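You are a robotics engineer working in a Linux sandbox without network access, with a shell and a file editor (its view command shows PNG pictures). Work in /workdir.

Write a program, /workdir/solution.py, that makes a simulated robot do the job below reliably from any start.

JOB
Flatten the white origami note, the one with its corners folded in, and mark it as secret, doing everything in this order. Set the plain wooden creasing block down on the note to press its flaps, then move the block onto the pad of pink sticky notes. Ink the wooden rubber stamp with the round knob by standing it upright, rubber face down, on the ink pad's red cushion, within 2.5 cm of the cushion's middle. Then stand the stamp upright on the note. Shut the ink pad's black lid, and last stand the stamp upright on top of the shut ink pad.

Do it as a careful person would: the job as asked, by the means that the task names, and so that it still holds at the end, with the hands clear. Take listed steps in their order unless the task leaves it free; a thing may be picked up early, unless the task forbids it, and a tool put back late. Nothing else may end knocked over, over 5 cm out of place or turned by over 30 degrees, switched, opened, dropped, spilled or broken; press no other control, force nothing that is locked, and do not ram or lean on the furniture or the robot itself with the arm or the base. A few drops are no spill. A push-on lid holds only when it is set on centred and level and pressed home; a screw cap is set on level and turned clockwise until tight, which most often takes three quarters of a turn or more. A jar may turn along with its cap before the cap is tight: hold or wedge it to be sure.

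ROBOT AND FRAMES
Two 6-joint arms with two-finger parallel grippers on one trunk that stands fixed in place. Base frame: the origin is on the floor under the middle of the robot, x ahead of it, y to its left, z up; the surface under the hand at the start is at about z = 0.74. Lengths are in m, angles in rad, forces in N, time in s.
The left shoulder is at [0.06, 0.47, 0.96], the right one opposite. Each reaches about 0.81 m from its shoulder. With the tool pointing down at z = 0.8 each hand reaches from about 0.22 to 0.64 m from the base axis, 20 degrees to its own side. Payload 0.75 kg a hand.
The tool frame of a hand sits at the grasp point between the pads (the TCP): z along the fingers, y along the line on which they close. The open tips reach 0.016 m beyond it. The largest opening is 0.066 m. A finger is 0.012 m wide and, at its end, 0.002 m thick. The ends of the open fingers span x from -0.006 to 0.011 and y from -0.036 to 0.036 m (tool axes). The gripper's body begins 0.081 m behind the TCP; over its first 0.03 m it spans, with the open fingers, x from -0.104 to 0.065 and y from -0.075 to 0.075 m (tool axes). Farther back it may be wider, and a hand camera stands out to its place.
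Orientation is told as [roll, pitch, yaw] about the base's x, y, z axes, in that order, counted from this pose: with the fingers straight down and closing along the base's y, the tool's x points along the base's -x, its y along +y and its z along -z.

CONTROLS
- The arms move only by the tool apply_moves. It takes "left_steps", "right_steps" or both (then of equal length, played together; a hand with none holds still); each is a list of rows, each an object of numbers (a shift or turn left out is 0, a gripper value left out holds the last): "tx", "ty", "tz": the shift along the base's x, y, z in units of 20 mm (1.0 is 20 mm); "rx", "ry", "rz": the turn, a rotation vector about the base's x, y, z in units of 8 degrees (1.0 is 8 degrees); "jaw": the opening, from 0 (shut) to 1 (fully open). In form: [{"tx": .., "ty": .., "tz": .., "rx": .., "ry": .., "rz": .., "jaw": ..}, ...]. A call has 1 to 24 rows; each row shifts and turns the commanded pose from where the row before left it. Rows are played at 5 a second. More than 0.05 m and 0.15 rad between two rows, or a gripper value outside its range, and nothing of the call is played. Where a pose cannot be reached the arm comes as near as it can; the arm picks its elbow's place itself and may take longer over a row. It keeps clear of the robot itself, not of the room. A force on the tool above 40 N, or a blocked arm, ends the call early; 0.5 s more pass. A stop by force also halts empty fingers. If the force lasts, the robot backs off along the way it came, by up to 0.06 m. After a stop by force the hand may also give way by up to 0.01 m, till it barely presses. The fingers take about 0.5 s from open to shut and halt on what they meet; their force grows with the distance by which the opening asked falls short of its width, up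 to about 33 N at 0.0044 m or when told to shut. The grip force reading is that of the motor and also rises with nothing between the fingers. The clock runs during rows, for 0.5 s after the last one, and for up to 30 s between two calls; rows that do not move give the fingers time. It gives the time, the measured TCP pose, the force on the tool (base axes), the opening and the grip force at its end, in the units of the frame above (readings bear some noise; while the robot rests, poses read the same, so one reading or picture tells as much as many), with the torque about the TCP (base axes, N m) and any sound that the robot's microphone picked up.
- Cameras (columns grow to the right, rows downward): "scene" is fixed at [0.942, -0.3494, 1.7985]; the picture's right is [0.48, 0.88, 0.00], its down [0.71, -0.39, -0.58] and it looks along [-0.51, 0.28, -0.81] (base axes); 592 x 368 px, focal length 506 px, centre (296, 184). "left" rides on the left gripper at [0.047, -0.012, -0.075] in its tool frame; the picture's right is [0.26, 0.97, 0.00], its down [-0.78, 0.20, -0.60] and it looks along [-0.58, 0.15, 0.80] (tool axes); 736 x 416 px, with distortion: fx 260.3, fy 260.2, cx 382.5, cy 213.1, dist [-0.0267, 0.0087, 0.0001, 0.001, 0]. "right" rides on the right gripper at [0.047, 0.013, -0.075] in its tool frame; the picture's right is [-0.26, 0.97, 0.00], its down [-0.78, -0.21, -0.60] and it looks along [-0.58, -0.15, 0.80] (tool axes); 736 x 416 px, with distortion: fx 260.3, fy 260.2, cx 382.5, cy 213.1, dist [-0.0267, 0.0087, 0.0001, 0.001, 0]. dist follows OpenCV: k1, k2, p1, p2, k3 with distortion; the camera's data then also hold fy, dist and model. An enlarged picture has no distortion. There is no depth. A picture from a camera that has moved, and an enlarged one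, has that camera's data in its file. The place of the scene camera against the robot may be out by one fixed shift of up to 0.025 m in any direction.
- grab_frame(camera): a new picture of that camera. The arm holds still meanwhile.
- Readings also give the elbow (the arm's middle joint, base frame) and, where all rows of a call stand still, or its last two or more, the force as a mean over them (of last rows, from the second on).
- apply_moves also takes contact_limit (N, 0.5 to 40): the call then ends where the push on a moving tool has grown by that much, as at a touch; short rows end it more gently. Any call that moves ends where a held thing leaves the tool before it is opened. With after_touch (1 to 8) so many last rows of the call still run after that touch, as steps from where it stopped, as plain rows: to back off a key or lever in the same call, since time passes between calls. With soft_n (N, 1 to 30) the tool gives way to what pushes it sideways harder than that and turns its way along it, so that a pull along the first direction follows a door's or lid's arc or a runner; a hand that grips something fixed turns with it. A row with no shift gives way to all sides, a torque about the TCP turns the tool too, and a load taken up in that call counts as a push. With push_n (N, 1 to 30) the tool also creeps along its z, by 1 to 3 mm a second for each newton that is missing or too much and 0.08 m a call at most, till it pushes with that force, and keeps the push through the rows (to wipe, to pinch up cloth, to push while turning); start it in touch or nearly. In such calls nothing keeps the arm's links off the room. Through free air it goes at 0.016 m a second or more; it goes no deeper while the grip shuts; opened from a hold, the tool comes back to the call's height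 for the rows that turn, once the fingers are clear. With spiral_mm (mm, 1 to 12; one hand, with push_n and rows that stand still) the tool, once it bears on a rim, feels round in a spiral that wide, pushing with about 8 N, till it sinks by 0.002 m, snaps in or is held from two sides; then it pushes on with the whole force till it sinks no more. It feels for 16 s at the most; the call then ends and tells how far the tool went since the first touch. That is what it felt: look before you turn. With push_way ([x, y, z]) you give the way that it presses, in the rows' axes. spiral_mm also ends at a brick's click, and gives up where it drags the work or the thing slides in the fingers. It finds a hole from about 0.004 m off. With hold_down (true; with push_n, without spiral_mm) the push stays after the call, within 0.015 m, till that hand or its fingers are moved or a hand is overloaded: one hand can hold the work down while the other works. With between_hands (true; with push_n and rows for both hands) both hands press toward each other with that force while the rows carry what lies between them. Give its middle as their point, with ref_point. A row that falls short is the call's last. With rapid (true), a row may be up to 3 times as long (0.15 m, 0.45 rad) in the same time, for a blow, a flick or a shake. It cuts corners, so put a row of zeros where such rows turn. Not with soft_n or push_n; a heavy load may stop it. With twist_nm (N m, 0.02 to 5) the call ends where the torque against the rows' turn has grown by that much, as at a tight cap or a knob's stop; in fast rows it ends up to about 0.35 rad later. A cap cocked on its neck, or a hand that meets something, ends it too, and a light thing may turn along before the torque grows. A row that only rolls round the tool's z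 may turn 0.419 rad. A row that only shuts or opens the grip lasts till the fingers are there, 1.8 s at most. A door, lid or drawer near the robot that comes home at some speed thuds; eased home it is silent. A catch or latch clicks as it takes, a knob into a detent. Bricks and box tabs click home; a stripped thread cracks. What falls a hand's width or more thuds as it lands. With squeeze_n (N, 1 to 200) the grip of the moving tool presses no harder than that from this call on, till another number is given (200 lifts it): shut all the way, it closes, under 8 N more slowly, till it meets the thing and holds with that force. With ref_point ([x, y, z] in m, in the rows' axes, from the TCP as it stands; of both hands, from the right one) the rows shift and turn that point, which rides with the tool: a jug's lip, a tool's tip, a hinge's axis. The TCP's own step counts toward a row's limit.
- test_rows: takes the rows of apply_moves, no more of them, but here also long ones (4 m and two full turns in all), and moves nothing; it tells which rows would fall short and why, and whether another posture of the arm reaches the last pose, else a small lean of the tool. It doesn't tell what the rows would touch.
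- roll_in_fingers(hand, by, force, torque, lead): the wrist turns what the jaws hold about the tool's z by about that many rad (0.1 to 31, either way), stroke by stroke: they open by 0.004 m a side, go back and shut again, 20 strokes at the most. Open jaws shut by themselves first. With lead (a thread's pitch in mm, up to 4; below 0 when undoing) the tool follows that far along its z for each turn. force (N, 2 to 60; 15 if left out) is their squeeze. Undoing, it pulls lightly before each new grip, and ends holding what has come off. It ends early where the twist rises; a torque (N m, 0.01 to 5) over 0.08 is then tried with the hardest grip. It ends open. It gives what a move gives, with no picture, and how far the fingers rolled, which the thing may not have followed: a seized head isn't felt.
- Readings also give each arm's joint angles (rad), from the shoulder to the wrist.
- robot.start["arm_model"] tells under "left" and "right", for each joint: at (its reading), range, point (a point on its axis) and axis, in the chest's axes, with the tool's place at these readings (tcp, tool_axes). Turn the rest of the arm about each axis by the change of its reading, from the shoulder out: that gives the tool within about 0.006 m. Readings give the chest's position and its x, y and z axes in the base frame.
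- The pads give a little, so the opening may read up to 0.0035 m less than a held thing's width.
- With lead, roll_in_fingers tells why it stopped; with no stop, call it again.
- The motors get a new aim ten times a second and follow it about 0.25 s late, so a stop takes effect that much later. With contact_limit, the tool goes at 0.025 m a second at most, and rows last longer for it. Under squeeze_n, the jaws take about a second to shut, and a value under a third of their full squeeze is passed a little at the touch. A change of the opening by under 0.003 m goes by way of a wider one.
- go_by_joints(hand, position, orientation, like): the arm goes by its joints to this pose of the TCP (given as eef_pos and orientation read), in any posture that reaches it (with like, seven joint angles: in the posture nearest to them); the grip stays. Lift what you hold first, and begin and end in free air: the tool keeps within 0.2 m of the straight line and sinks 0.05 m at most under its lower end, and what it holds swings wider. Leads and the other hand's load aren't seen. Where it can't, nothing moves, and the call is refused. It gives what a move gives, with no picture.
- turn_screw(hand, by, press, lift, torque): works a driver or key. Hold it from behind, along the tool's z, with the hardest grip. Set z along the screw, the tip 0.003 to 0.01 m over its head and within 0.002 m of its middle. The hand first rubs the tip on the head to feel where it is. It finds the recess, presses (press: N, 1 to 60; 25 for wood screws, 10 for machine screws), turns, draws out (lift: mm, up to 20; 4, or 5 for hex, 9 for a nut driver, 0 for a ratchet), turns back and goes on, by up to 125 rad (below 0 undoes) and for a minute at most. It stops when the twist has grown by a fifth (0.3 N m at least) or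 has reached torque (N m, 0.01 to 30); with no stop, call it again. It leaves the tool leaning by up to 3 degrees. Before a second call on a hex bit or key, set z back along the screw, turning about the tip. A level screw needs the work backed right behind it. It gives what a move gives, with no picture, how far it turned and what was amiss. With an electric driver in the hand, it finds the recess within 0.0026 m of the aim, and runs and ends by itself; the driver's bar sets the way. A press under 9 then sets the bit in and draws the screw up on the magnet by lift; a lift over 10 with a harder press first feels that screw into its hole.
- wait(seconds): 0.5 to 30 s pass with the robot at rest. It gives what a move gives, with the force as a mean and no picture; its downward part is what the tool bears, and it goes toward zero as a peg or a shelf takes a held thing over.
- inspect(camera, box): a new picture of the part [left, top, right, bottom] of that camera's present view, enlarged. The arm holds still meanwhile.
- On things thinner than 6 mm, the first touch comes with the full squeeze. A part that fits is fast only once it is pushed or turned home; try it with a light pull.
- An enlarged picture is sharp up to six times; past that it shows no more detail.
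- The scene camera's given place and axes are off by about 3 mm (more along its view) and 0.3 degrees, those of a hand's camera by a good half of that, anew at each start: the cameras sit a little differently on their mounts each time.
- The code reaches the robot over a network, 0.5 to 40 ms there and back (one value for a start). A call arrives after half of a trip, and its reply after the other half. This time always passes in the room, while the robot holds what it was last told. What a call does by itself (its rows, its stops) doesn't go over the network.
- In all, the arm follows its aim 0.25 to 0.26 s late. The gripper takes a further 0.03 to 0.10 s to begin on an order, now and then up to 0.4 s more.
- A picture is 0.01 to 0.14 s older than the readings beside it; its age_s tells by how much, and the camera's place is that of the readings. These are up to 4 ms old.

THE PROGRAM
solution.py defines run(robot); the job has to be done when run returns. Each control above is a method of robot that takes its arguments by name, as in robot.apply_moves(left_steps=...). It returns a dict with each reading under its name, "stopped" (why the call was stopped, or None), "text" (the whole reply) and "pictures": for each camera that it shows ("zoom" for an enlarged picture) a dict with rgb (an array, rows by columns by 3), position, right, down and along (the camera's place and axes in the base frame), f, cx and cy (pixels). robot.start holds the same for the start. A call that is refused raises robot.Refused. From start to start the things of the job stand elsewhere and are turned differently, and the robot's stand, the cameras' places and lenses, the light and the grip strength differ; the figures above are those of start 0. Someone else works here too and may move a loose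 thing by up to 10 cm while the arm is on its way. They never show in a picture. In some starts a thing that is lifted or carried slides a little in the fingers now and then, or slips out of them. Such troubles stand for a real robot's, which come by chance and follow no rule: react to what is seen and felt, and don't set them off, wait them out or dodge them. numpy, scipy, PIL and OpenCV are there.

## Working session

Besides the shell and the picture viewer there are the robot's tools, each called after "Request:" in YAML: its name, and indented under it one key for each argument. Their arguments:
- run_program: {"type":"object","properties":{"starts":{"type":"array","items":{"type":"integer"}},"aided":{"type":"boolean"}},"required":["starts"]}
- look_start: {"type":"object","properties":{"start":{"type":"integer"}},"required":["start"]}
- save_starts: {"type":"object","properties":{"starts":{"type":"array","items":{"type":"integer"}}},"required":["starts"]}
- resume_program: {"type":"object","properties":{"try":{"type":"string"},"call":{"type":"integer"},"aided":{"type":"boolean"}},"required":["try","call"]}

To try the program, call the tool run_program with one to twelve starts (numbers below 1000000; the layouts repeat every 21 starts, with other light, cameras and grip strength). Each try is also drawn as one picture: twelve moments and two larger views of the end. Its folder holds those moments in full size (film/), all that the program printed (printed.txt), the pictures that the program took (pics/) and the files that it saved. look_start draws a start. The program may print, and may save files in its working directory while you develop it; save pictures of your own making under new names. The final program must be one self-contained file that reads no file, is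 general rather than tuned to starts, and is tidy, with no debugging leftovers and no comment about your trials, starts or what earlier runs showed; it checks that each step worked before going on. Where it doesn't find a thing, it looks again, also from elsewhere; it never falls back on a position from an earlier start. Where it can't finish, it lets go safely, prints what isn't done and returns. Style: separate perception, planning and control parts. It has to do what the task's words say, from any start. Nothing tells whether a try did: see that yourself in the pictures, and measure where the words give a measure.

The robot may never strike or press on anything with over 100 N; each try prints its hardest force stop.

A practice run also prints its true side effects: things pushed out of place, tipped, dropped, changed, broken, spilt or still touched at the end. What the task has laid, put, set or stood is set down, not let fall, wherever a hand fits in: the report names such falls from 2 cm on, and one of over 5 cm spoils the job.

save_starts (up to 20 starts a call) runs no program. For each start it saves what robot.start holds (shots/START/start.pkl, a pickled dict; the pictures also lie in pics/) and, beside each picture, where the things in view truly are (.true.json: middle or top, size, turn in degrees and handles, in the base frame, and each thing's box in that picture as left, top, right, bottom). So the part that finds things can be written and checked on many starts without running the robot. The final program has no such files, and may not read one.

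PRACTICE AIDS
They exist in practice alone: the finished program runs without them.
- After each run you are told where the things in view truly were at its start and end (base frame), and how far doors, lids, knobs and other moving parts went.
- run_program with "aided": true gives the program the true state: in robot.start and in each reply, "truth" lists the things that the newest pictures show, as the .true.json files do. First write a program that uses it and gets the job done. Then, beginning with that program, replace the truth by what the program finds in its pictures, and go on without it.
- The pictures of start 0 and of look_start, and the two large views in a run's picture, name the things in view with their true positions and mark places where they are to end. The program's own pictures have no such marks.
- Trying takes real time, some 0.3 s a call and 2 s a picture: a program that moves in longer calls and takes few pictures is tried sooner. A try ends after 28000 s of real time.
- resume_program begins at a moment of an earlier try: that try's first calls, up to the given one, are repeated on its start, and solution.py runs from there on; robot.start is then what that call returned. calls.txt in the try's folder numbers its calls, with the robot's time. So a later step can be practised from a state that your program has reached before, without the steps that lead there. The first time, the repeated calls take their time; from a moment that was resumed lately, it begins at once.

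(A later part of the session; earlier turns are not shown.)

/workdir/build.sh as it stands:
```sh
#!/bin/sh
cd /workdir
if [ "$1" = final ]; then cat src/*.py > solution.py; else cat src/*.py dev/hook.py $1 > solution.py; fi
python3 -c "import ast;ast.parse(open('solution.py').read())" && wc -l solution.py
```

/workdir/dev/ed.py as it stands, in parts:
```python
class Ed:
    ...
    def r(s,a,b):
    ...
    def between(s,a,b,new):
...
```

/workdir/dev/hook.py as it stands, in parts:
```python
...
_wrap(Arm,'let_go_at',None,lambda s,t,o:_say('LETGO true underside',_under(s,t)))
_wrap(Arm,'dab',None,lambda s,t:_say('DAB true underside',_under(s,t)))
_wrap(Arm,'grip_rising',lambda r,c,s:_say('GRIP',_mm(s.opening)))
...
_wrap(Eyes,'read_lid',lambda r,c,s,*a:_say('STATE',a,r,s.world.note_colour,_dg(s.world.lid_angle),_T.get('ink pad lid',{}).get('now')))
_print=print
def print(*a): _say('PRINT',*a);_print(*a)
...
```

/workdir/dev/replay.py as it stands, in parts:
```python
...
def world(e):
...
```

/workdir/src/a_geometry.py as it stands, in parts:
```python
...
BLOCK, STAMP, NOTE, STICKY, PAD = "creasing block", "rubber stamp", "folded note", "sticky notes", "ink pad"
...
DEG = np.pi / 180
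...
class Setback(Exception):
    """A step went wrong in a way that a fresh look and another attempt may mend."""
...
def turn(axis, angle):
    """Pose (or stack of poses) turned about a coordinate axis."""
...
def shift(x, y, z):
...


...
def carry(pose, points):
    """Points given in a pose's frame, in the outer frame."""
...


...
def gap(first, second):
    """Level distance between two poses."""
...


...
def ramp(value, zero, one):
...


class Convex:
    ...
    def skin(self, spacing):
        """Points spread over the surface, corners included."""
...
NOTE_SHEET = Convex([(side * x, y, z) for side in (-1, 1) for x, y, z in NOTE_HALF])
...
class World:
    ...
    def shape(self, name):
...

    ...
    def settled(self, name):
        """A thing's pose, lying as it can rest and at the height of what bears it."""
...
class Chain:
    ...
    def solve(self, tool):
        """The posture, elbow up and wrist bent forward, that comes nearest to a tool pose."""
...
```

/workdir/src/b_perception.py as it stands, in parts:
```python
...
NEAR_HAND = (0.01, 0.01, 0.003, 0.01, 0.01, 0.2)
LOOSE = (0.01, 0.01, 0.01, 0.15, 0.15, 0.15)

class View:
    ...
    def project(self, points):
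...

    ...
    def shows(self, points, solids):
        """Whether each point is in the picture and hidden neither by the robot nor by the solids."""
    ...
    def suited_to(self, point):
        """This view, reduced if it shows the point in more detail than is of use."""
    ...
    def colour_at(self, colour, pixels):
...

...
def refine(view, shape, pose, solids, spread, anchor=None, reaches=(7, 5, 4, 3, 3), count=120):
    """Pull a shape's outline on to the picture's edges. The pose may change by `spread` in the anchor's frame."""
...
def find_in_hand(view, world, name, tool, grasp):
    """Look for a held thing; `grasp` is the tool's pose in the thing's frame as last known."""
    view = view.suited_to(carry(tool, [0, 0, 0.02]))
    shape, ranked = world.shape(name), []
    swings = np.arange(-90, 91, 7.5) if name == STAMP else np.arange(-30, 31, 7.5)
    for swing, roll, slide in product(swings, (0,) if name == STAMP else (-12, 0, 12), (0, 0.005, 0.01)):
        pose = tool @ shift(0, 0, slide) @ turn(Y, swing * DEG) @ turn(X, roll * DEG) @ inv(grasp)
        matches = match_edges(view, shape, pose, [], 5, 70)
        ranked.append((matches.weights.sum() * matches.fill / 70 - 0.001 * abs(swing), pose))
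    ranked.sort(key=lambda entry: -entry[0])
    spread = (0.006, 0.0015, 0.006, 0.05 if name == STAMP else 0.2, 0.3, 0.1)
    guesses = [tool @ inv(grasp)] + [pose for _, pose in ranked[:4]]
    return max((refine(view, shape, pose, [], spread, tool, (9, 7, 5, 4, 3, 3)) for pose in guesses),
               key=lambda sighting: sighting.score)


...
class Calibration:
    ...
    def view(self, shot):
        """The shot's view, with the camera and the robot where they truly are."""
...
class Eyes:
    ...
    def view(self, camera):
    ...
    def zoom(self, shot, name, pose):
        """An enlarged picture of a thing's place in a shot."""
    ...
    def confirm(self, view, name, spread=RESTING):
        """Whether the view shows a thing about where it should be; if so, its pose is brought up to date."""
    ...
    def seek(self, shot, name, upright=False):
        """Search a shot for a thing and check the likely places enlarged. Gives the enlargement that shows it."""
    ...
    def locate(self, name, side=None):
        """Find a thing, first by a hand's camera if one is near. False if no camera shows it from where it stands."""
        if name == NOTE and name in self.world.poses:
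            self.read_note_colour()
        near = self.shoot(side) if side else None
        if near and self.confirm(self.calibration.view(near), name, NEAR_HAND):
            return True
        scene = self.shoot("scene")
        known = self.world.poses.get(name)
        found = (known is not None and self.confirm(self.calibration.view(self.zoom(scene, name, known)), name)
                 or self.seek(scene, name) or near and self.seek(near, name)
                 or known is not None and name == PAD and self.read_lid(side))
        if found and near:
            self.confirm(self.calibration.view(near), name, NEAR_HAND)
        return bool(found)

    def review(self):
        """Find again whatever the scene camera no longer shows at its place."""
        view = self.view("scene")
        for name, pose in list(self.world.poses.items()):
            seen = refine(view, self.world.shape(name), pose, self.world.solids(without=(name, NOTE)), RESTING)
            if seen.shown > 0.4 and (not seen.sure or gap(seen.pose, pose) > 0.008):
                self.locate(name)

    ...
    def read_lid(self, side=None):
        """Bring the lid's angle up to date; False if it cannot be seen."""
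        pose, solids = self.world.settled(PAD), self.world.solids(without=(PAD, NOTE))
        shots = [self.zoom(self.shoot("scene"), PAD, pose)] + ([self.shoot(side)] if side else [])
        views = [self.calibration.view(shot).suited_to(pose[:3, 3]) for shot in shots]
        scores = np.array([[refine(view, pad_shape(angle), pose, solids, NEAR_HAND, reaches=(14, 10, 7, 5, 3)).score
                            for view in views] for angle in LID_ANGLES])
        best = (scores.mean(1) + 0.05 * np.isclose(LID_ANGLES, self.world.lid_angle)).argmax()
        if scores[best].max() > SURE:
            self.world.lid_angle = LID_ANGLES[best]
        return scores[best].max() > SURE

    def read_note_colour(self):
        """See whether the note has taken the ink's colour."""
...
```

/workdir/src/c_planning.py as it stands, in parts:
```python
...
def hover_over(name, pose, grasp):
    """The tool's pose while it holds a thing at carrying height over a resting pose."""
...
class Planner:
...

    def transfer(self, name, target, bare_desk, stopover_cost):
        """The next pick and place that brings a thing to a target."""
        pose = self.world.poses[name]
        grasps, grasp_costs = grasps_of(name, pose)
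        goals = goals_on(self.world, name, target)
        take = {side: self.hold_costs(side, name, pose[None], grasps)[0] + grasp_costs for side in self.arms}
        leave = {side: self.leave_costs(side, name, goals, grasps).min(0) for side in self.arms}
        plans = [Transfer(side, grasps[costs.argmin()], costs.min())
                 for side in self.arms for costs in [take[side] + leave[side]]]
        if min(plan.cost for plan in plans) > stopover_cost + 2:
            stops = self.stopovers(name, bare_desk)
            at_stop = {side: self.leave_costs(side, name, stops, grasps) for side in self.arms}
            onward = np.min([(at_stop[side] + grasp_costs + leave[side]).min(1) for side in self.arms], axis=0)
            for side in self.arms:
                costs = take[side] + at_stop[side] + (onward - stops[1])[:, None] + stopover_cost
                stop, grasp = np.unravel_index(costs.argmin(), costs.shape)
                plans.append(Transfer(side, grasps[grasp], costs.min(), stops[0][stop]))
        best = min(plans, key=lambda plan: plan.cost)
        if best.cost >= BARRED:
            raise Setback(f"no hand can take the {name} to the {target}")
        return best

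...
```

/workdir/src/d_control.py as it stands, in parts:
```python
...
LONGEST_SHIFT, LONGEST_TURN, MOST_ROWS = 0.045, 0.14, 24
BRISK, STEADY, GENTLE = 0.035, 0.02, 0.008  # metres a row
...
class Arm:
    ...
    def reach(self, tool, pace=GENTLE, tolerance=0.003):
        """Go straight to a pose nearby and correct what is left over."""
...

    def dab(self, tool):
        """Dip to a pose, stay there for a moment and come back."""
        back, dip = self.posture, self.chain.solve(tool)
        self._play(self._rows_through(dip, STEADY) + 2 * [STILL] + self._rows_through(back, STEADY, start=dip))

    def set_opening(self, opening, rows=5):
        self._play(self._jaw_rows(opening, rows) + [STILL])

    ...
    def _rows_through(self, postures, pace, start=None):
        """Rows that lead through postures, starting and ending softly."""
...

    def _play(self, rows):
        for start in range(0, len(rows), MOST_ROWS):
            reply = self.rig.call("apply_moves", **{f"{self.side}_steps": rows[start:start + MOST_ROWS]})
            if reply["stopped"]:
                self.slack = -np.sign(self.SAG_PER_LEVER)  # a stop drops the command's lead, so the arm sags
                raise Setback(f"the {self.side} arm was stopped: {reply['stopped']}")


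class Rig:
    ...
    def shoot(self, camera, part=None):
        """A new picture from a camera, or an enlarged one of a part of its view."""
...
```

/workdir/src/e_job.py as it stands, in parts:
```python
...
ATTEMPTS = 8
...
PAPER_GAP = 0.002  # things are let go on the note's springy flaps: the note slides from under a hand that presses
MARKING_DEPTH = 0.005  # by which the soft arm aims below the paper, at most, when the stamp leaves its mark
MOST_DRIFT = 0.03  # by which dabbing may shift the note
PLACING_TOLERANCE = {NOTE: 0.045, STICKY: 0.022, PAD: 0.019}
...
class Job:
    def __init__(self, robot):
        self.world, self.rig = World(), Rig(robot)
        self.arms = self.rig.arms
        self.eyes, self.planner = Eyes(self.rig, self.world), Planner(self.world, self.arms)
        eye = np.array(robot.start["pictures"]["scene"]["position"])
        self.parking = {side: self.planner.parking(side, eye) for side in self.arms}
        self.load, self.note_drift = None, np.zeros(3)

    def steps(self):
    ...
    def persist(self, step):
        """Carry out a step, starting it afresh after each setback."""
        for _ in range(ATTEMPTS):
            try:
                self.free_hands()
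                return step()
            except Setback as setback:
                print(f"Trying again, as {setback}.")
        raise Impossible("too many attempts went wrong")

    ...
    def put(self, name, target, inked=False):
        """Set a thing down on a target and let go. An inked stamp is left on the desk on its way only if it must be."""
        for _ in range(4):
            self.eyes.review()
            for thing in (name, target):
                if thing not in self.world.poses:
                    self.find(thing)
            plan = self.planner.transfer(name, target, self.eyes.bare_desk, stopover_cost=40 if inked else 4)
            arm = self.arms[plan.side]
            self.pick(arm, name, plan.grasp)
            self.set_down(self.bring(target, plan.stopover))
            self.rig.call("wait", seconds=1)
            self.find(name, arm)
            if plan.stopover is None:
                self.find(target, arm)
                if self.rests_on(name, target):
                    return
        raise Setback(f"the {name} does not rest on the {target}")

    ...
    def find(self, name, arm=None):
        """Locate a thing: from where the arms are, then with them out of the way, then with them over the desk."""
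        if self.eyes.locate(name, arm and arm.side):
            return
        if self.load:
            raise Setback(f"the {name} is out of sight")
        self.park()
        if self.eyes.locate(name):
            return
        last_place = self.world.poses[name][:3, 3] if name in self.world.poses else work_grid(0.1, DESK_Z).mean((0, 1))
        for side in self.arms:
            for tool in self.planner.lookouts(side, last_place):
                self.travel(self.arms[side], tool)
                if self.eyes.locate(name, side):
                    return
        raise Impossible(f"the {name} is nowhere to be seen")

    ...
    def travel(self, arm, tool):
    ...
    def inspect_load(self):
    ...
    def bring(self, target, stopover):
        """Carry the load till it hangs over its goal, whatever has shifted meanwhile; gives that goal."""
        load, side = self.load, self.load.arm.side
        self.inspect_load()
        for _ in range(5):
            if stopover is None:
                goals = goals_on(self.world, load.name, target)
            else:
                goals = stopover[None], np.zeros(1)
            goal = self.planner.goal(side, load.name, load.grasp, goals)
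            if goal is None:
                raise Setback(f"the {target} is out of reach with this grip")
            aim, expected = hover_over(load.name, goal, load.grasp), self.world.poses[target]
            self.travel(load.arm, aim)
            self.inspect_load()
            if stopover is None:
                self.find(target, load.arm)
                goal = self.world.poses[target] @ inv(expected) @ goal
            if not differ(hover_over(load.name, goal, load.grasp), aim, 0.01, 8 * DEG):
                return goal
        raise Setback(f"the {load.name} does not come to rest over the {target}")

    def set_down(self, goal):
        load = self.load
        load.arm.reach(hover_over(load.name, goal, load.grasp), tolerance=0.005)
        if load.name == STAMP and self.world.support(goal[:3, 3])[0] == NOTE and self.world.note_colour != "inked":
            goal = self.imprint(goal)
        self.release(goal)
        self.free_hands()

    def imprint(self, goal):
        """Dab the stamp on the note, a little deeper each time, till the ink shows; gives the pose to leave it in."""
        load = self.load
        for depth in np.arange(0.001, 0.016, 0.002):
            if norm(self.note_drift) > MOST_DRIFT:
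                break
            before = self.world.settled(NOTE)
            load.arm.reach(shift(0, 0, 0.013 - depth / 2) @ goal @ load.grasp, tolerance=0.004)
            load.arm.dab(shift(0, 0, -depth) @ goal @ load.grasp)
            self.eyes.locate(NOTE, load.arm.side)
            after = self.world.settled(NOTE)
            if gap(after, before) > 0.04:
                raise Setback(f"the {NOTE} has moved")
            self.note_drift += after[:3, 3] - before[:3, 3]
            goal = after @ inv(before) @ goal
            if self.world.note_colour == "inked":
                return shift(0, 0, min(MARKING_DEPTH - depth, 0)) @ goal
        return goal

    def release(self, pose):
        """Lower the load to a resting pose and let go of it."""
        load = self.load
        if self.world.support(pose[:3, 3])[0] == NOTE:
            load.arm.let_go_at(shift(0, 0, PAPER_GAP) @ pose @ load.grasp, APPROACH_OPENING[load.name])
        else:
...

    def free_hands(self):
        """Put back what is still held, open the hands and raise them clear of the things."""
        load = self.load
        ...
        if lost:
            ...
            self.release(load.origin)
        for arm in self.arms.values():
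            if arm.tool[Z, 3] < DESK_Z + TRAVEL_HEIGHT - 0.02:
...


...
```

```bash
cd /workdir; cat dev/ed.py; cat > /tmp/e1.py <<'E'
import sys; sys.path.insert(0,'dev')
from ed import Ed
with Ed('b') as e:
    e.r('''    for swing, roll, slide in product(swings, (0,) if name == STAMP else (-12, 0, 12), (0, 0.005, 0.01)):
        pose = tool @ shift(0, 0, slide) @ turn(Y, swing * DEG) @ turn(X, roll * DEG) @ inv(grasp)
''','''    for swing, slide in product(swings, (-0.005, 0, 0.005, 0.01)):
        pose = tool @ shift(0, 0, slide) @ turn(Y, swing * DEG) @ inv(grasp)
''')
    e.r('''    spread = (0.006, 0.0015, 0.006, 0.05 if name == STAMP else 0.2, 0.3, 0.1)
''','')
    e.r('''refine(view, shape, pose, [], spread, tool, (9, 7, 5, 4, 3, 3))''','''refine(view, shape, pose, [], IN_HAND, tool, (9, 7, 5, 4, 3, 3))''')
    e.r('''LOOSE = (''','''IN_HAND = (0.006, 0.0015, 0.006, 0.04, 0.3, 0.1)
LOOSE = (''')
    e.r('''        found = (known is not None and self.confirm(self.calibration.view(self.zoom(scene, name, known)), name)
                 or self.seek(scene, name) or near and self.seek(near, name)
''','''        found = (known is not None and self.confirm(self.calibration.view(self.zoom(scene, name, known)), name)
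                 or known is not None and name in (NOTE, STICKY) and self.glimpse(name, side) > 0.15
                 or self.seek(scene, name) or near and self.seek(near, name)
''')
    e.r('''    def review(self):''','''    def close_views(self, name, side):
        """Views of a thing's last place: the scene camera's enlarged, and that of a hand if one is near."""
        pose = self.world.poses[name]
        shots = [self.zoom(self.shoot("scene"), name, pose)] + ([self.shoot(side)] if side else [])
        return [self.calibration.view(shot).suited_to(pose[:3, 3]) for shot in shots]

    def glimpse(self, name, side):
        """How far the little that shows of a hidden thing speaks for (above 0) or against its last place."""
        pose, solids = self.world.settled(name), self.world.solids(without=(name, NOTE))
        seen = [refine(view, self.world.shape(name), pose, solids, NEAR_HAND) for view in self.close_views(name, side)]
        fitting = sum(part.shown * part.support for part in seen if part.fill > 0.2 and gap(part.pose, pose) < 0.012)
        return 4 * fitting - 3 * sum(part.shown for part in seen)

    def review(self):''')
    e.r('''        shots = [self.zoom(self.shoot("scene"), PAD, pose)] + ([self.shoot(side)] if side else [])
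        views = [self.calibration.view(shot).suited_to(pose[:3, 3]) for shot in shots]
''','''        views = self.close_views(PAD, side)
''')
with Ed('c') as e:
    e.r('''    def transfer(self, name, target, bare_desk, stopover_cost):
        """The next pick and place that brings a thing to a target."""''','''    def transfer(self, name, target, bare_desk, stopover_cost, failed):
        """The next pick and place that brings a thing to a target, if possible unlike those that have failed."""''')
    e.r('''        leave = {side: self.leave_costs''','''        for plan in failed:
            take[plan.side] += 2 * ramp(abs(grasps - plan.grasp).max((1, 2)), 0.6, 0)
        leave = {side: self.leave_costs''')
with Ed('d') as e:
    e.between('    def dab(self, tool):','    def set_opening','''    def dab(self, tool, back):
        """Dip toward a pose and rise to another in one quick stroke."""
        dip = self.chain.solve(tool)
        legs = self._rows_through(dip, STEADY), self._rows_through(self.chain.solve(back), STEADY, start=dip)
        self._play([{key: sum(row[key] for row in rows) for key in rows[0]} for rows in legs], rapid=True)

''')
    e.r('def _play(self, rows):','def _play(self, rows, **options):')
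    e.r('''**{f"{self.side}_steps": rows[start:start + MOST_ROWS]})''','''**{f"{self.side}_steps": rows[start:start + MOST_ROWS]}, **options)''')
with Ed('e') as e:
    e.r('''MARKING_DEPTH = 0.005  # by which the soft arm aims below the paper, at most, when the stamp leaves its mark
''','''DAB_DEPTHS = np.arange(0.012, 0.041, 0.004)  # by which the soft, lagging arm aims below the paper in a quick dab
''')
    e.r('''        self.load, self.note_drift = None, np.zeros(3)
''','''        self.load, self.note_drift, self.plans_tried = None, np.zeros(3), []
''')
    e.r('''        for _ in range(ATTEMPTS):
''','''        self.plans_tried = []
        for _ in range(ATTEMPTS):
''')
    e.r('''            plan = self.planner.transfer(name, target, self.eyes.bare_desk, stopover_cost=40 if inked else 4)
''','''            plan = self.planner.transfer(name, target, self.eyes.bare_desk, 40 if inked else 4, self.plans_tried[1:])
            self.plans_tried.append(plan)
''')
    e.r('''                self.find(target, load.arm)
                goal =''','''                if not self.eyes.locate(target, side) and self.eyes.glimpse(target, side) < -0.25:
                    raise Setback(f"the {target} cannot be seen")
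                goal =''')
    e.r('''        if self.load:
            raise Setback(f"the {name} is out of sight")
''','')
    e.r('the {target} is out of reach with this grip','this grip does not reach the {target}')
    e.r('the {name} is nowhere to be seen','no camera shows the {name}')
    e.between('        for depth in np.arange(0.001, 0.016, 0.002):','    def release','''        for depth in DAB_DEPTHS:
            if self.world.note_colour == "inked" or norm(self.note_drift) > MOST_DRIFT:
                break
            before, tool = self.world.settled(NOTE), goal @ load.grasp
            load.arm.reach(shift(0, 0, 0.012) @ tool, tolerance=0.004)
            load.arm.dab(shift(0, 0, -depth) @ tool, shift(0, 0, 0.02) @ tool)
            self.inspect_load()
            self.eyes.locate(NOTE, load.arm.side)
            after = self.world.settled(NOTE)
            if gap(after, before) > 0.04:
                raise Setback(f"the {NOTE} has moved")
            self.note_drift += after[:3, 3] - before[:3, 3]
            goal = after @ inv(before) @ goal
        return goal

''')
    e.r(''' == NOTE and self.world.note_colour != "inked":''',''' == NOTE:''')
    e.between('    def free_hands(self):','        for arm in self.arms.values():','''    def below_hand(self):
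        """The pose in which the load comes to rest straight below the hand."""
        self.world.poses[self.load.name] = self.load.arm.tool @ inv(self.load.grasp)
        return self.world.settled(self.load.name)

    def put_back(self):
        """Return the load to where it was taken from; if that has failed before, set it down where it is."""
        load = self.load
        pose, load.origin = self.below_hand() if load.origin is None else load.origin, None
        if gap(load.arm.tool, pose @ load.grasp) > 0.02:
            self.travel(load.arm, hover_over(load.name, pose, load.grasp))
        self.release(pose)

    def free_hands(self):
        """Put back what is still held, open the hands and raise them clear of the things."""
        load = self.load
        lost = load and load.arm.opening < 0.008
        if lost:
            self.world.poses[load.name], self.load = self.below_hand(), None
        elif load:
            self.put_back()
''')
E
python3 /tmp/e1.py; sed -i "s/_wrap(Arm,'dab',None,lambda s,t:/_wrap(Arm,'dab',None,lambda s,t,b:/" dev/hook.py; sed -i "s/^_print=print/_wrap(Eyes,'glimpse',lambda r,c,s,*a:_say('GLIMPSE',a,round(r,2)))\n_print=print/" dev/hook.py; grep -n "transfer(" dev/*.py | head; ./build.sh; grep -n "def dab" -A8 src/d_control.py; grep -n "def free_hands" -A18 src/e_job.py
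```

```text
class Ed:
    def __init__(s,n):
        import glob;s.p=glob.glob(f'/workdir/src/{n}_*.py')[0] if len(n)==1 else n;s.s=open(s.p).read()
    def __enter__(s): return s
    def __exit__(s,t,*a):
        if t is None: open(s.p,'w').write(s.s)
    def r(s,a,b):
        assert s.s.count(a)==1,(s.s.count(a),a);s.s=s.s.replace(a,b)
    def all(s,a,b):
        assert a in s.s,a;s.s=s.s.replace(a,b)
    def between(s,a,b,new):
        assert s.s.count(a)==1,(s.s.count(a),a);i=s.s.index(a);j=s.s.index(b,i+1) if b else len(s.s);s.s=s.s[:i]+new+s.s[j:]
dev/t_plan.py:30:            p=P.transfer(n,t,lambda x:np.ones(len(x)),sc);h=p.side;use(h)
dev/x_creep.py:3:    plan=self.planner.transfer(name,NOTE,self.eyes.bare_desk,40);arm=self.arms[plan.side]
1902 solution.py
72:    def dab(self, tool, back):
73-        """Dip toward a pose and rise to another in one quick stroke."""
74-        dip = self.chain.solve(tool)
75-        legs = self._rows_through(dip, STEADY), self._rows_through(self.chain.solve(back), STEADY, start=dip)
76-        self._play([{key: sum(row[key] for row in rows) for key in rows[0]} for rows in legs], rapid=True)
77-
78-    def set_opening(self, opening, rows=5):
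79-        self._play(self._jaw_rows(opening, rows) + [STILL])
80-
285:    def free_hands(self):
286-        """Put back what is still held, open the hands and raise them clear of the things."""
287-        load = self.load
288-        lost = load and load.arm.opening < 0.008
289-        if lost:
290-            self.world.poses[load.name], self.load = self.below_hand(), None
291-        elif load:
292-            self.put_back()
293-        for arm in self.arms.values():
294-            if arm.tool[Z, 3] < DESK_Z + TRAVEL_HEIGHT - 0.02:
295-                arm.follow(arm.chain.solve(np.linspace(arm.tool, at_height(arm.tool, TRAVEL_HEIGHT), 4)), STEADY)
296-            if arm.opening < FULL_OPENING - 0.004:
297-                arm.set_opening(FULL_OPENING, rows=2)
298-        if lost:
299-            self.find(load.name, load.arm)
300-
301-
302-def run(robot):
303-    job = Job(robot)
```

```bash
cd /workdir; cat > /tmp/e1.py <<'E'
import sys; sys.path.insert(0,'dev')
from ed import Ed
with Ed('b') as e:
    e.r('''        if name == NOTE and name in self.world.poses:
            self.read_note_colour()
        near = self.shoot(side) if side else None
''','''        near = self.shoot(side) if side else None
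        if name == NOTE and name in self.world.poses:
            self.read_note_colour(filter(None, (self.shoot("scene"), near)))
''')
    e.between('    def read_note_colour(self):','    def bare_desk','''    def read_note_colour(self, shots):
        """See whether the note has taken the ink's colour."""
        spots, votes = carry(self.world.poses[NOTE], NOTE_SHEET.skin(0.02)), {"white": 0, "inked": 0}
        for view in map(self.calibration.view, shots):
            shown = view.shows(spots, self.world.solids(without=(NOTE,)))
            for colour in votes:
                votes[colour] += view.colour_at(colour, view.project(spots)[None])[0] @ shown
        if max(votes.values()) > 5:
            self.world.note_colour = max(votes, key=votes.get)

''')
E
python3 /tmp/e1.py; sed -i 's/np.ones(len(x)),sc)/np.ones(len(x)),sc,[])/' dev/t_plan.py; ./build.sh
```

```text
1904 solution.py
```

Request:
run_program:
  starts: [56,52,58,59,60,61,62]
  aided: true

```text
start 56: the program ran to its end; ended at 292 s after 269 calls; force stops 0; side effects: none; picture: runs/023_start56/film.png
truly, at the start (base frame, m): creasing block middle [0.468, -0.312, 0.752], turned -140.0 degrees; folded note middle [0.283, -0.1, 0.744], its own corners [[0.296, -0.067, 0.761], [0.279, -0.134, 0.76], [0.257, -0.237, 0.752], [0.327, 0.033, 0.751]], 58% lying open; sticky notes middle [0.355, 0.147, 0.745], turned -11.0 degrees; rubber stamp middle [0.506, -0.108, 0.777], turned -135.0 degrees; ink pad middle [0.5, 0.104, 0.746], turned -93.0 degrees; ink pad lid middle [0.55, 0.101, 0.784], turned to 100.1 degrees (shut 0.0, open 178.0); pencil middle [0.367, -0.381, 0.827], turned -134.0 degrees; colored pencil middle [0.361, -0.387, 0.826], turned -135.0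 degrees; colored pencil middle [0.355, -0.393, 0.827], turned -136.0 degrees; pencil pot middle [0.348, -0.374, 0.788], turned -135.0 degrees; letter sheet middle [0.633, 0.322, 0.74], its own corners [[0.601, 0.496, 0.74], [0.457, 0.335, 0.74], [0.664, 0.148, 0.74], [0.809, 0.309, 0.74]], 100% lying open; eraser middle [0.319, -0.407, 0.749], turned -79.0 degrees; tape spool middle [0.298, -0.455, 0.784], turned -65.0 degrees; tape roll middle [0.296, -0.451, 0.783], turned -65.0 degrees; tape dispenser middle [0.297, -0.455, 0.768], turned -65.0 degrees; pen cap middle [0.251, -0.45, 0.745], turned 157.0 degrees
truly, at the end (base frame, m): creasing block middle [0.356, 0.152, 0.762], turned -115.0 degrees; folded note middle [0.269, -0.086, 0.744], its own corners [[0.281, -0.054, 0.761], [0.265, -0.12, 0.76], [0.245, -0.224, 0.751], [0.309, 0.048, 0.751]], 58% lying open; sticky notes middle [0.355, 0.147, 0.745], turned -11.0 degrees; rubber stamp middle [0.504, 0.112, 0.794], turned 165.0 degrees; ink pad middle [0.501, 0.103, 0.746], turned -93.0 degrees; ink pad lid middle [0.5, 0.103, 0.755], turned to -0.0 degrees (shut 0.0, open 178.0); colored pencil middle [0.355, -0.393, 0.827], turned -136.0 degrees; colored pencil middle [0.361, -0.387, 0.826], turned -135.0 degrees; pencil middle [0.367, -0.381, 0.827], turned -134.0 degrees; pencil pot middle [0.348, -0.374, 0.788], turned -135.0 degrees; tape spool middle [0.298, -0.455, 0.784], turned -65.0 degrees; tape roll middle [0.296, -0.451, 0.783], turned -65.0 degrees; tape dispenser middle [0.297, -0.455, 0.768], turned -65.0 degrees; eraser middle [0.319, -0.407, 0.749], turned -79.0 degrees; pen cap middle [0.251, -0.45, 0.745], turned 157.0 degrees; black pen middle [0.228, -0.504, 0.745], turned 157.0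 degrees
truly, parts that move: ink pad lid turns from 0 (shut) to 178 (open) degrees: 100.1 at the start, -0 to 100.2 on the way, -0 at the end; crayon case lid turns from 0 (shut) to 115 (open) degrees: -0 at the start, -0 to -0 on the way, -0 at the end; hole punch lever turns from 0 (shut) to 27 (open) degrees: -0 at the start, -0 to -0 on the way, -0 at the end; embosser lever turns from 0 (shut) to 18 (open) degrees: -0 at the start, -0 to -0 on the way, -0 at the end
Trying again, as the left arm was stopped: stopped in row 11 (left hand): the held thing left the tool; the commanded pose is now the measured one.

start 52: the program ran to its end; ended at 273 s after 216 calls; force stops 0; side effects: none; picture: runs/023_start52/film.png
truly, at the start (base frame, m): creasing block middle [0.371, -0.31, 0.752], turned 120.0 degrees; folded note middle [0.248, -0.135, 0.744], its own corners [[0.261, -0.103, 0.761], [0.244, -0.169, 0.76], [0.221, -0.272, 0.752], [0.291, -0.002, 0.751]], 58% lying open; sticky notes middle [0.381, 0.08, 0.745], turned 55.0 degrees; rubber stamp middle [0.537, -0.18, 0.777], turned -135.0 degrees; ink pad middle [0.492, -0.051, 0.746], turned -7.0 degrees; ink pad lid middle [0.499, -0.001, 0.784], turned to 100.1 degrees (shut 0.0, open 178.0); pencil middle [0.331, -0.417, 0.827], turned -134.0 degrees; colored pencil middle [0.325, -0.423, 0.826], turned -135.0 degrees; colored pencil middle [0.32, -0.428, 0.827], turned -136.0 degrees; pencil pot middle [0.312, -0.41, 0.788], turned -135.0 degrees; tape dispenser middle [0.262, -0.49, 0.768], turned -65.0 degrees
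truly, at the end (base frame, m): creasing block middle [0.382, 0.077, 0.762], turned -157.0 degrees; folded note middle [0.252, -0.135, 0.744], its own corners [[0.265, -0.103, 0.761], [0.246, -0.169, 0.76], [0.221, -0.272, 0.752], [0.299, -0.003, 0.751]], 59% lying open; sticky notes middle [0.381, 0.08, 0.745], turned 55.0 degrees; rubber stamp middle [0.493, -0.051, 0.794], turned -141.0 degrees; ink pad middle [0.492, -0.051, 0.746], turned -7.0 degrees; ink pad lid middle [0.492, -0.051, 0.755], turned to -0.0 degrees (shut 0.0, open 178.0); colored pencil middle [0.32, -0.428, 0.827], turned -136.0 degrees; colored pencil middle [0.325, -0.423, 0.826], turned -135.0 degrees; pencil middle [0.331, -0.417, 0.827], turned -134.0 degrees; tape roll middle [0.261, -0.487, 0.783], turned -65.0 degrees; tape dispenser middle [0.262, -0.49, 0.768], turned -65.0 degrees; pencil pot middle [0.312, -0.41, 0.788], turned -135.0 degrees; pen cap middle [0.215, -0.486, 0.745], turned 157.0 degrees; black pen middle [0.192, -0.54, 0.745], turned 157.0 degrees; used-up tape core middle [0.202, -0.654, 0.749], turned -135.0 degrees; letter sheet middle [0.598, 0.286, 0.74], its own corners [[0.566, 0.46, 0.74], [0.421, 0.3, 0.74], [0.629, 0.113, 0.74], [0.774, 0.273, 0.74]], 100% lying open
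truly, parts that move: ink pad lid turns from 0 (shut) to 178 (open) degrees: 100.1 at the start, -0 to 100.1 on the way, -0 at the end; hole punch lever turns from 0 (shut) to 27 (open) degrees: -0 at the start, -0 to -0 on the way, -0 at the end; crayon case lid turns from 0 (shut) to 115 (open) degrees: -0 at the start, -0 to -0 on the way, -0 at the end

start 58: the program ran to its end; ended at 269 s after 273 calls; force stops 0; side effects: none; picture: runs/023_start58/film.png
truly, at the start (base frame, m): creasing block middle [0.484, -0.252, 0.752], turned 49.0 degrees; folded note middle [0.283, -0.17, 0.744], its own corners [[0.296, -0.138, 0.761], [0.279, -0.205, 0.76], [0.257, -0.308, 0.752], [0.327, -0.037, 0.751]], 58% lying open; sticky notes middle [0.474, 0.062, 0.745], turned -112.0 degrees; rubber stamp middle [0.547, -0.142, 0.777], turned -135.0 degrees; ink pad middle [0.576, -0.002, 0.746], turned -155.0 degrees; ink pad lid middle [0.598, -0.047, 0.784], turned to 100.1 degrees (shut 0.0, open 178.0); pencil middle [0.366, -0.452, 0.827], turned -134.0 degrees; colored pencil middle [0.361, -0.458, 0.826], turned -135.0 degrees; colored pencil middle [0.355, -0.464, 0.827], turned -136.0 degrees; pencil pot middle [0.348, -0.445, 0.788], turned -135.0 degrees; eraser middle [0.319, -0.478, 0.749], turned -79.0 degrees; tape roll middle [0.296, -0.522, 0.783], turned -65.0 degrees; tape dispenser middle [0.297, -0.525, 0.768], turned -65.0 degrees; letter sheet middle [0.633, 0.251, 0.74], its own corners [[0.601, 0.425, 0.74], [0.457, 0.264, 0.74], [0.664, 0.077, 0.74], [0.809, 0.238, 0.74]], 100% lying open; black pen middle [0.228, -0.575, 0.745], turned 157.0 degrees; ruler middle [0.79, 0.122, 0.741], turned -133.0 degrees
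truly, at the end (base frame, m): creasing block middle [0.478, 0.068, 0.762], turned -159.0 degrees; folded note middle [0.285, -0.155, 0.744], its own corners [[0.292, -0.122, 0.761], [0.287, -0.19, 0.76], [0.284, -0.295, 0.752], [0.304, -0.017, 0.751]], 58% lying open; sticky notes middle [0.475, 0.062, 0.745], turned -112.0 degrees; rubber stamp middle [0.576, 0.006, 0.794], turned -156.0 degrees; ink pad middle [0.576, 0.001, 0.746], turned -155.0 degrees; ink pad lid middle [0.575, 0.002, 0.755], turned to -0.0 degrees (shut 0.0, open 178.0); pencil middle [0.366, -0.452, 0.827], turned -134.0 degrees; colored pencil middle [0.355, -0.464, 0.827], turned -136.0 degrees; colored pencil middle [0.361, -0.458, 0.826], turned -135.0 degrees; pencil pot middle [0.348, -0.445, 0.788], turned -135.0 degrees; tape spool middle [0.298, -0.526, 0.784], turned -65.0 degrees; tape roll middle [0.296, -0.522, 0.783], turned -65.0 degrees; eraser middle [0.319, -0.478, 0.749], turned -79.0 degrees; tape dispenser middle [0.297, -0.525, 0.768], turned -65.0 degrees; black pen middle [0.228, -0.575, 0.745], turned 157.0 degrees; used-up tape core middle [0.237, -0.689, 0.749], turned -135.0 degrees
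truly, parts that move: ink pad lid turns from 0 (shut) to 178 (open) degrees: 100.1 at the start, -0 to 100.3 on the way, -0 at the end; crayon case lid turns from 0 (shut) to 115 (open) degrees: -0 at the start, -0 to -0 on the way, -0 at the end; hole punch lever turns from 0 (shut) to 27 (open) degrees: -0 at the start, -0 to -0 on the way, -0 at the end; embosser lever turns from 0 (shut) to 18 (open) degrees: -0 at the start, -0 to -0 on the way, -0 at the end

start 59: the program ran to its end; ended at 259 s after 260 calls; force stops 0; side effects: none; picture: runs/023_start59/film.png
truly, at the start (base frame, m): creasing block middle [0.464, -0.287, 0.752], turned 177.0 degrees; folded note middle [0.319, -0.064, 0.744], its own corners [[0.331, -0.032, 0.761], [0.314, -0.098, 0.76], [0.292, -0.202, 0.752], [0.362, 0.069, 0.751]], 58% lying open; sticky notes middle [0.349, 0.19, 0.745], turned 89.0 degrees; rubber stamp middle [0.584, -0.163, 0.777], turned -135.0 degrees; ink pad middle [0.559, 0.046, 0.746], turned -30.0 degrees; ink pad lid middle [0.584, 0.089, 0.784], turned to 100.1 degrees (shut 0.0, open 178.0); pencil middle [0.402, -0.346, 0.827], turned -134.0 degrees; colored pencil middle [0.396, -0.352, 0.826], turned -135.0 degrees; colored pencil middle [0.39, -0.357, 0.827], turned -136.0 degrees; pencil pot middle [0.383, -0.339, 0.788], turned -135.0 degrees; eraser middle [0.354, -0.372, 0.749], turned -79.0 degrees; tape spool middle [0.333, -0.42, 0.784], turned -65.0 degrees; tape roll middle [0.331, -0.416, 0.783], turned -65.0 degrees; tape dispenser middle [0.332, -0.419, 0.768], turned -65.0 degrees; pen cap middle [0.286, -0.415, 0.745], turned 157.0 degrees
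truly, at the end (base frame, m): creasing block middle [0.352, 0.185, 0.762], turned -105.0 degrees; folded note middle [0.32, -0.053, 0.744], its own corners [[0.333, -0.02, 0.761], [0.317, -0.087, 0.76], [0.296, -0.191, 0.751], [0.362, 0.081, 0.751]], 59% lying open; sticky notes middle [0.35, 0.189, 0.745], turned 89.0 degrees; rubber stamp middle [0.56, 0.044, 0.794], turned -16.0 degrees; ink pad middle [0.56, 0.045, 0.746], turned -30.0 degrees; ink pad lid middle [0.56, 0.045, 0.755], turned to -0.0 degrees (shut 0.0, open 178.0); colored pencil middle [0.39, -0.357, 0.827], turned -136.0 degrees; colored pencil middle [0.396, -0.352, 0.826], turned -135.0 degrees; pencil middle [0.402, -0.346, 0.827], turned -134.0 degrees; tape spool middle [0.333, -0.42, 0.784], turned -65.0 degrees; tape roll middle [0.331, -0.416, 0.783], turned -65.0 degrees; pencil pot middle [0.383, -0.339, 0.788], turned -135.0 degrees; tape dispenser middle [0.332, -0.419, 0.768], turned -65.0 degrees; eraser middle [0.354, -0.372, 0.749], turned -79.0 degrees; pen cap middle [0.286, -0.415, 0.745], turned 157.0 degrees; black pen middle [0.263, -0.469, 0.745], turned 157.0 degrees
truly, parts that move: ink pad lid turns from 0 (shut) to 178 (open) degrees: 100.1 at the start, -0 to 100.1 on the way, -0 at the end; crayon case lid turns from 0 (shut) to 115 (open) degrees: -0 at the start, -0 to -0 on the way, -0 at the end; hole punch lever turns from 0 (shut) to 27 (open) degrees: -0 at the start, -0 to -0 on the way, -0 at the end

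start 60: the program ran to its end; ended at 267 s after 235 calls; force stops 0; side effects: none; picture: runs/023_start60/film.png
truly, at the start (base frame, m): creasing block middle [0.419, -0.271, 0.752], turned -2.0 degrees; folded note middle [0.319, -0.135, 0.744], its own corners [[0.331, -0.103, 0.761], [0.314, -0.169, 0.76], [0.292, -0.272, 0.752], [0.362, -0.002, 0.751]], 58% lying open; sticky notes middle [0.411, 0.079, 0.745], turned -21.0 degrees; rubber stamp middle [0.538, -0.158, 0.777], turned -135.0 degrees; ink pad middle [0.584, -0.02, 0.746], turned -29.0 degrees; ink pad lid middle [0.608, 0.024, 0.784], turned to 100.1 degrees (shut 0.0, open 178.0); pencil middle [0.402, -0.417, 0.827], turned -134.0 degrees; colored pencil middle [0.396, -0.422, 0.826], turned -135.0 degrees; colored pencil middle [0.39, -0.428, 0.827], turned -136.0 degrees; pencil pot middle [0.383, -0.409, 0.788], turned -135.0 degrees; eraser middle [0.354, -0.443, 0.749], turned -79.0 degrees; tape spool middle [0.333, -0.491, 0.784], turned -65.0 degrees; tape roll middle [0.332, -0.487, 0.783], turned -65.0 degrees; tape dispenser middle [0.333, -0.49, 0.768], turned -65.0 degrees; pen cap middle [0.286, -0.486, 0.745], turned 157.0 degrees; black pen middle [0.263, -0.54, 0.745], turned 157.0 degrees
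truly, at the end (base frame, m): creasing block middle [0.412, 0.08, 0.762], turned -141.0 degrees; folded note middle [0.319, -0.14, 0.744], its own corners [[0.331, -0.108, 0.761], [0.315, -0.174, 0.76], [0.293, -0.278, 0.752], [0.362, -0.007, 0.751]], 58% lying open; sticky notes middle [0.411, 0.079, 0.745], turned -21.0 degrees; rubber stamp middle [0.591, -0.023, 0.794], turned -74.0 degrees; ink pad middle [0.585, -0.019, 0.746], turned -29.0 degrees; ink pad lid middle [0.585, -0.02, 0.755], turned to -0.0 degrees (shut 0.0, open 178.0); colored pencil middle [0.39, -0.428, 0.827], turned -136.0 degrees; colored pencil middle [0.396, -0.422, 0.826], turned -135.0 degrees; pencil middle [0.402, -0.417, 0.827], turned -134.0 degrees; pencil pot middle [0.383, -0.409, 0.788], turned -135.0 degrees; tape spool middle [0.333, -0.491, 0.784], turned -65.0 degrees; tape roll middle [0.332, -0.487, 0.783], turned -65.0 degrees; eraser middle [0.354, -0.443, 0.749], turned -79.0 degrees; tape dispenser middle [0.333, -0.49, 0.768], turned -65.0 degrees; pen cap middle [0.286, -0.486, 0.745], turned 157.0 degrees; black pen middle [0.263, -0.54, 0.745], turned 157.0 degrees
truly, parts that move: ink pad lid turns from 0 (shut) to 178 (open) degrees: 100.1 at the start, -0 to 100.1 on the way, -0 at the end; crayon case lid turns from 0 (shut) to 115 (open) degrees: -0 at the start, -0 to -0 on the way, -0 at the end; hole punch lever turns from 0 (shut) to 27 (open) degrees: -0 at the start, -0 to -0 on the way, -0 at the end; embosser lever turns from 0 (shut) to 18 (open) degrees: -0 at the start, -0 to -0 on the way, -0 at the end

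start 61: the program ran to its end; ended at 282 s after 276 calls; force stops 2, the hardest at 40 N; side effects: none; picture: runs/023_start61/film.png
truly, at the start (base frame, m): creasing block middle [0.416, -0.274, 0.752], turned 171.0 degrees; folded note middle [0.283, -0.1, 0.744], its own corners [[0.296, -0.067, 0.761], [0.279, -0.134, 0.76], [0.257, -0.237, 0.752], [0.327, 0.033, 0.751]], 58% lying open; sticky notes middle [0.356, 0.127, 0.745], turned 69.0 degrees; rubber stamp middle [0.494, -0.18, 0.777], turned -135.0 degrees; ink pad middle [0.485, 0.02, 0.746], turned 119.0 degrees; ink pad lid middle [0.441, -0.004, 0.784], turned to 100.1 degrees (shut 0.0, open 178.0); pencil middle [0.367, -0.381, 0.827], turned -134.0 degrees; colored pencil middle [0.361, -0.387, 0.826], turned -135.0 degrees; colored pencil middle [0.355, -0.393, 0.827], turned -136.0 degrees; pencil pot middle [0.348, -0.374, 0.788], turned -135.0 degrees; eraser middle [0.319, -0.407, 0.749], turned -79.0 degrees; tape spool middle [0.298, -0.455, 0.784], turned -65.0 degrees; tape roll middle [0.296, -0.451, 0.783], turned -65.0 degrees; tape dispenser middle [0.297, -0.455, 0.768], turned -65.0 degrees; letter sheet middle [0.633, 0.322, 0.74], its own corners [[0.601, 0.496, 0.74], [0.457, 0.335, 0.74], [0.664, 0.148, 0.74], [0.809, 0.309, 0.74]], 100% lying open; pen cap middle [0.251, -0.45, 0.745], turned 157.0 degrees
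truly, at the end (base frame, m): creasing block middle [0.357, 0.123, 0.762], turned -109.0 degrees; folded note middle [0.28, -0.091, 0.744], its own corners [[0.293, -0.059, 0.761], [0.275, -0.125, 0.76], [0.252, -0.228, 0.751], [0.324, 0.041, 0.751]], 58% lying open; sticky notes middle [0.356, 0.127, 0.745], turned 69.0 degrees; rubber stamp middle [0.485, 0.027, 0.794], turned -17.0 degrees; ink pad middle [0.487, 0.021, 0.746], turned 119.0 degrees; ink pad lid middle [0.487, 0.022, 0.755], turned to -0.0 degrees (shut 0.0, open 178.0); colored pencil middle [0.355, -0.393, 0.827], turned -136.0 degrees; colored pencil middle [0.361, -0.387, 0.826], turned -135.0 degrees; pencil middle [0.367, -0.381, 0.827], turned -134.0 degrees; pencil pot middle [0.348, -0.374, 0.788], turned -135.0 degrees; tape spool middle [0.298, -0.455, 0.784], turned -65.0 degrees; tape roll middle [0.296, -0.451, 0.783], turned -65.0 degrees; tape dispenser middle [0.297, -0.455, 0.768], turned -65.0 degrees; eraser middle [0.319, -0.407, 0.749], turned -79.0 degrees; black pen middle [0.228, -0.504, 0.745], turned 157.0 degrees; used-up tape core middle [0.237, -0.619, 0.749], turned -135.0 degrees
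truly, parts that move: ink pad lid turns from 0 (shut) to 178 (open) degrees: 100.1 at the start, -0 to 100.2 on the way, -0 at the end; crayon case lid turns from 0 (shut) to 115 (open) degrees: -0 at the start, -0 to -0 on the way, -0 at the end; hole punch lever turns from 0 (shut) to 27 (open) degrees: -0 at the start, -0 to -0 on the way, -0 at the end
Trying again, as the right arm was stopped: stopped in row 3 (right hand): the force on the tool passed its limit at 40 N (the readings are from after the stop); the commanded pose is now the measured one.
Trying again, as the right arm was stopped: stopped in row 2 (right hand): the force on the tool passed its limit at 40 N (the readings are from after the stop); the commanded pose is now the measured one.

start 62: the program ran to its end; ended at 267 s after 257 calls; force stops 0; side effects: none; picture: runs/023_start62/film.png
truly, at the start (base frame, m): creasing block middle [0.475, -0.289, 0.752], turned -98.0 degrees; folded note middle [0.354, -0.099, 0.744], its own corners [[0.367, -0.067, 0.761], [0.35, -0.134, 0.76], [0.327, -0.237, 0.752], [0.398, 0.033, 0.751]], 58% lying open; sticky notes middle [0.438, 0.232, 0.745], turned 158.0 degrees; rubber stamp middle [0.582, -0.111, 0.777], turned -135.0 degrees; ink pad middle [0.584, 0.013, 0.746], turned 142.0 degrees; ink pad lid middle [0.553, -0.026, 0.784], turned to 100.1 degrees (shut 0.0, open 178.0); pencil middle [0.437, -0.381, 0.827], turned -134.0 degrees; colored pencil middle [0.432, -0.387, 0.826], turned -135.0 degrees; colored pencil middle [0.426, -0.393, 0.827], turned -136.0 degrees; pencil pot middle [0.419, -0.374, 0.788], turned -135.0 degrees; eraser middle [0.389, -0.407, 0.749], turned -79.0 degrees; tape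 spool middle [0.369, -0.455, 0.784], turned -65.0 degrees; tape roll middle [0.367, -0.451, 0.783], turned -65.0 degrees; tape dispenser middle [0.368, -0.455, 0.768], turned -65.0 degrees; pen cap middle [0.321, -0.45, 0.745], turned 157.0 degrees; black pen middle [0.299, -0.504, 0.745], turned 157.0 degrees
truly, at the end (base frame, m): creasing block middle [0.441, 0.234, 0.762], turned -111.0 degrees; folded note middle [0.361, -0.086, 0.744], its own corners [[0.372, -0.053, 0.761], [0.358, -0.12, 0.76], [0.342, -0.224, 0.751], [0.396, 0.05, 0.751]], 58% lying open; sticky notes middle [0.439, 0.232, 0.745], turned 158.0 degrees; rubber stamp middle [0.581, 0.013, 0.794], turned 158.0 degrees; ink pad middle [0.586, 0.012, 0.746], turned 141.0 degrees; ink pad lid middle [0.586, 0.013, 0.755], turned to -0.0 degrees (shut 0.0, open 178.0); colored pencil middle [0.426, -0.393, 0.827], turned -136.0 degrees; colored pencil middle [0.432, -0.387, 0.826], turned -135.0 degrees; pencil middle [0.437, -0.381, 0.827], turned -134.0 degrees; tape spool middle [0.369, -0.455, 0.784], turned -65.0 degrees; tape roll middle [0.367, -0.451, 0.783], turned -65.0 degrees; pencil pot middle [0.419, -0.374, 0.788], turned -135.0 degrees; tape dispenser middle [0.368, -0.455, 0.768], turned -65.0 degrees; eraser middle [0.389, -0.407, 0.749], turned -79.0 degrees; pen cap middle [0.321, -0.45, 0.745], turned 157.0 degrees; black pen middle [0.299, -0.504, 0.745], turned 157.0 degrees
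truly, parts that move: ink pad lid turns from 0 (shut) to 178 (open) degrees: 100.1 at the start, -0 to 100.3 on the way, -0 at the end; crayon case lid turns from 0 (shut) to 115 (open) degrees: -0 at the start, -0 to -0 on the way, -0 at the end; hole punch lever turns from 0 (shut) to 27 (open) degrees: -0 at the start, -0 to -0 on the way, -0 at the end
```

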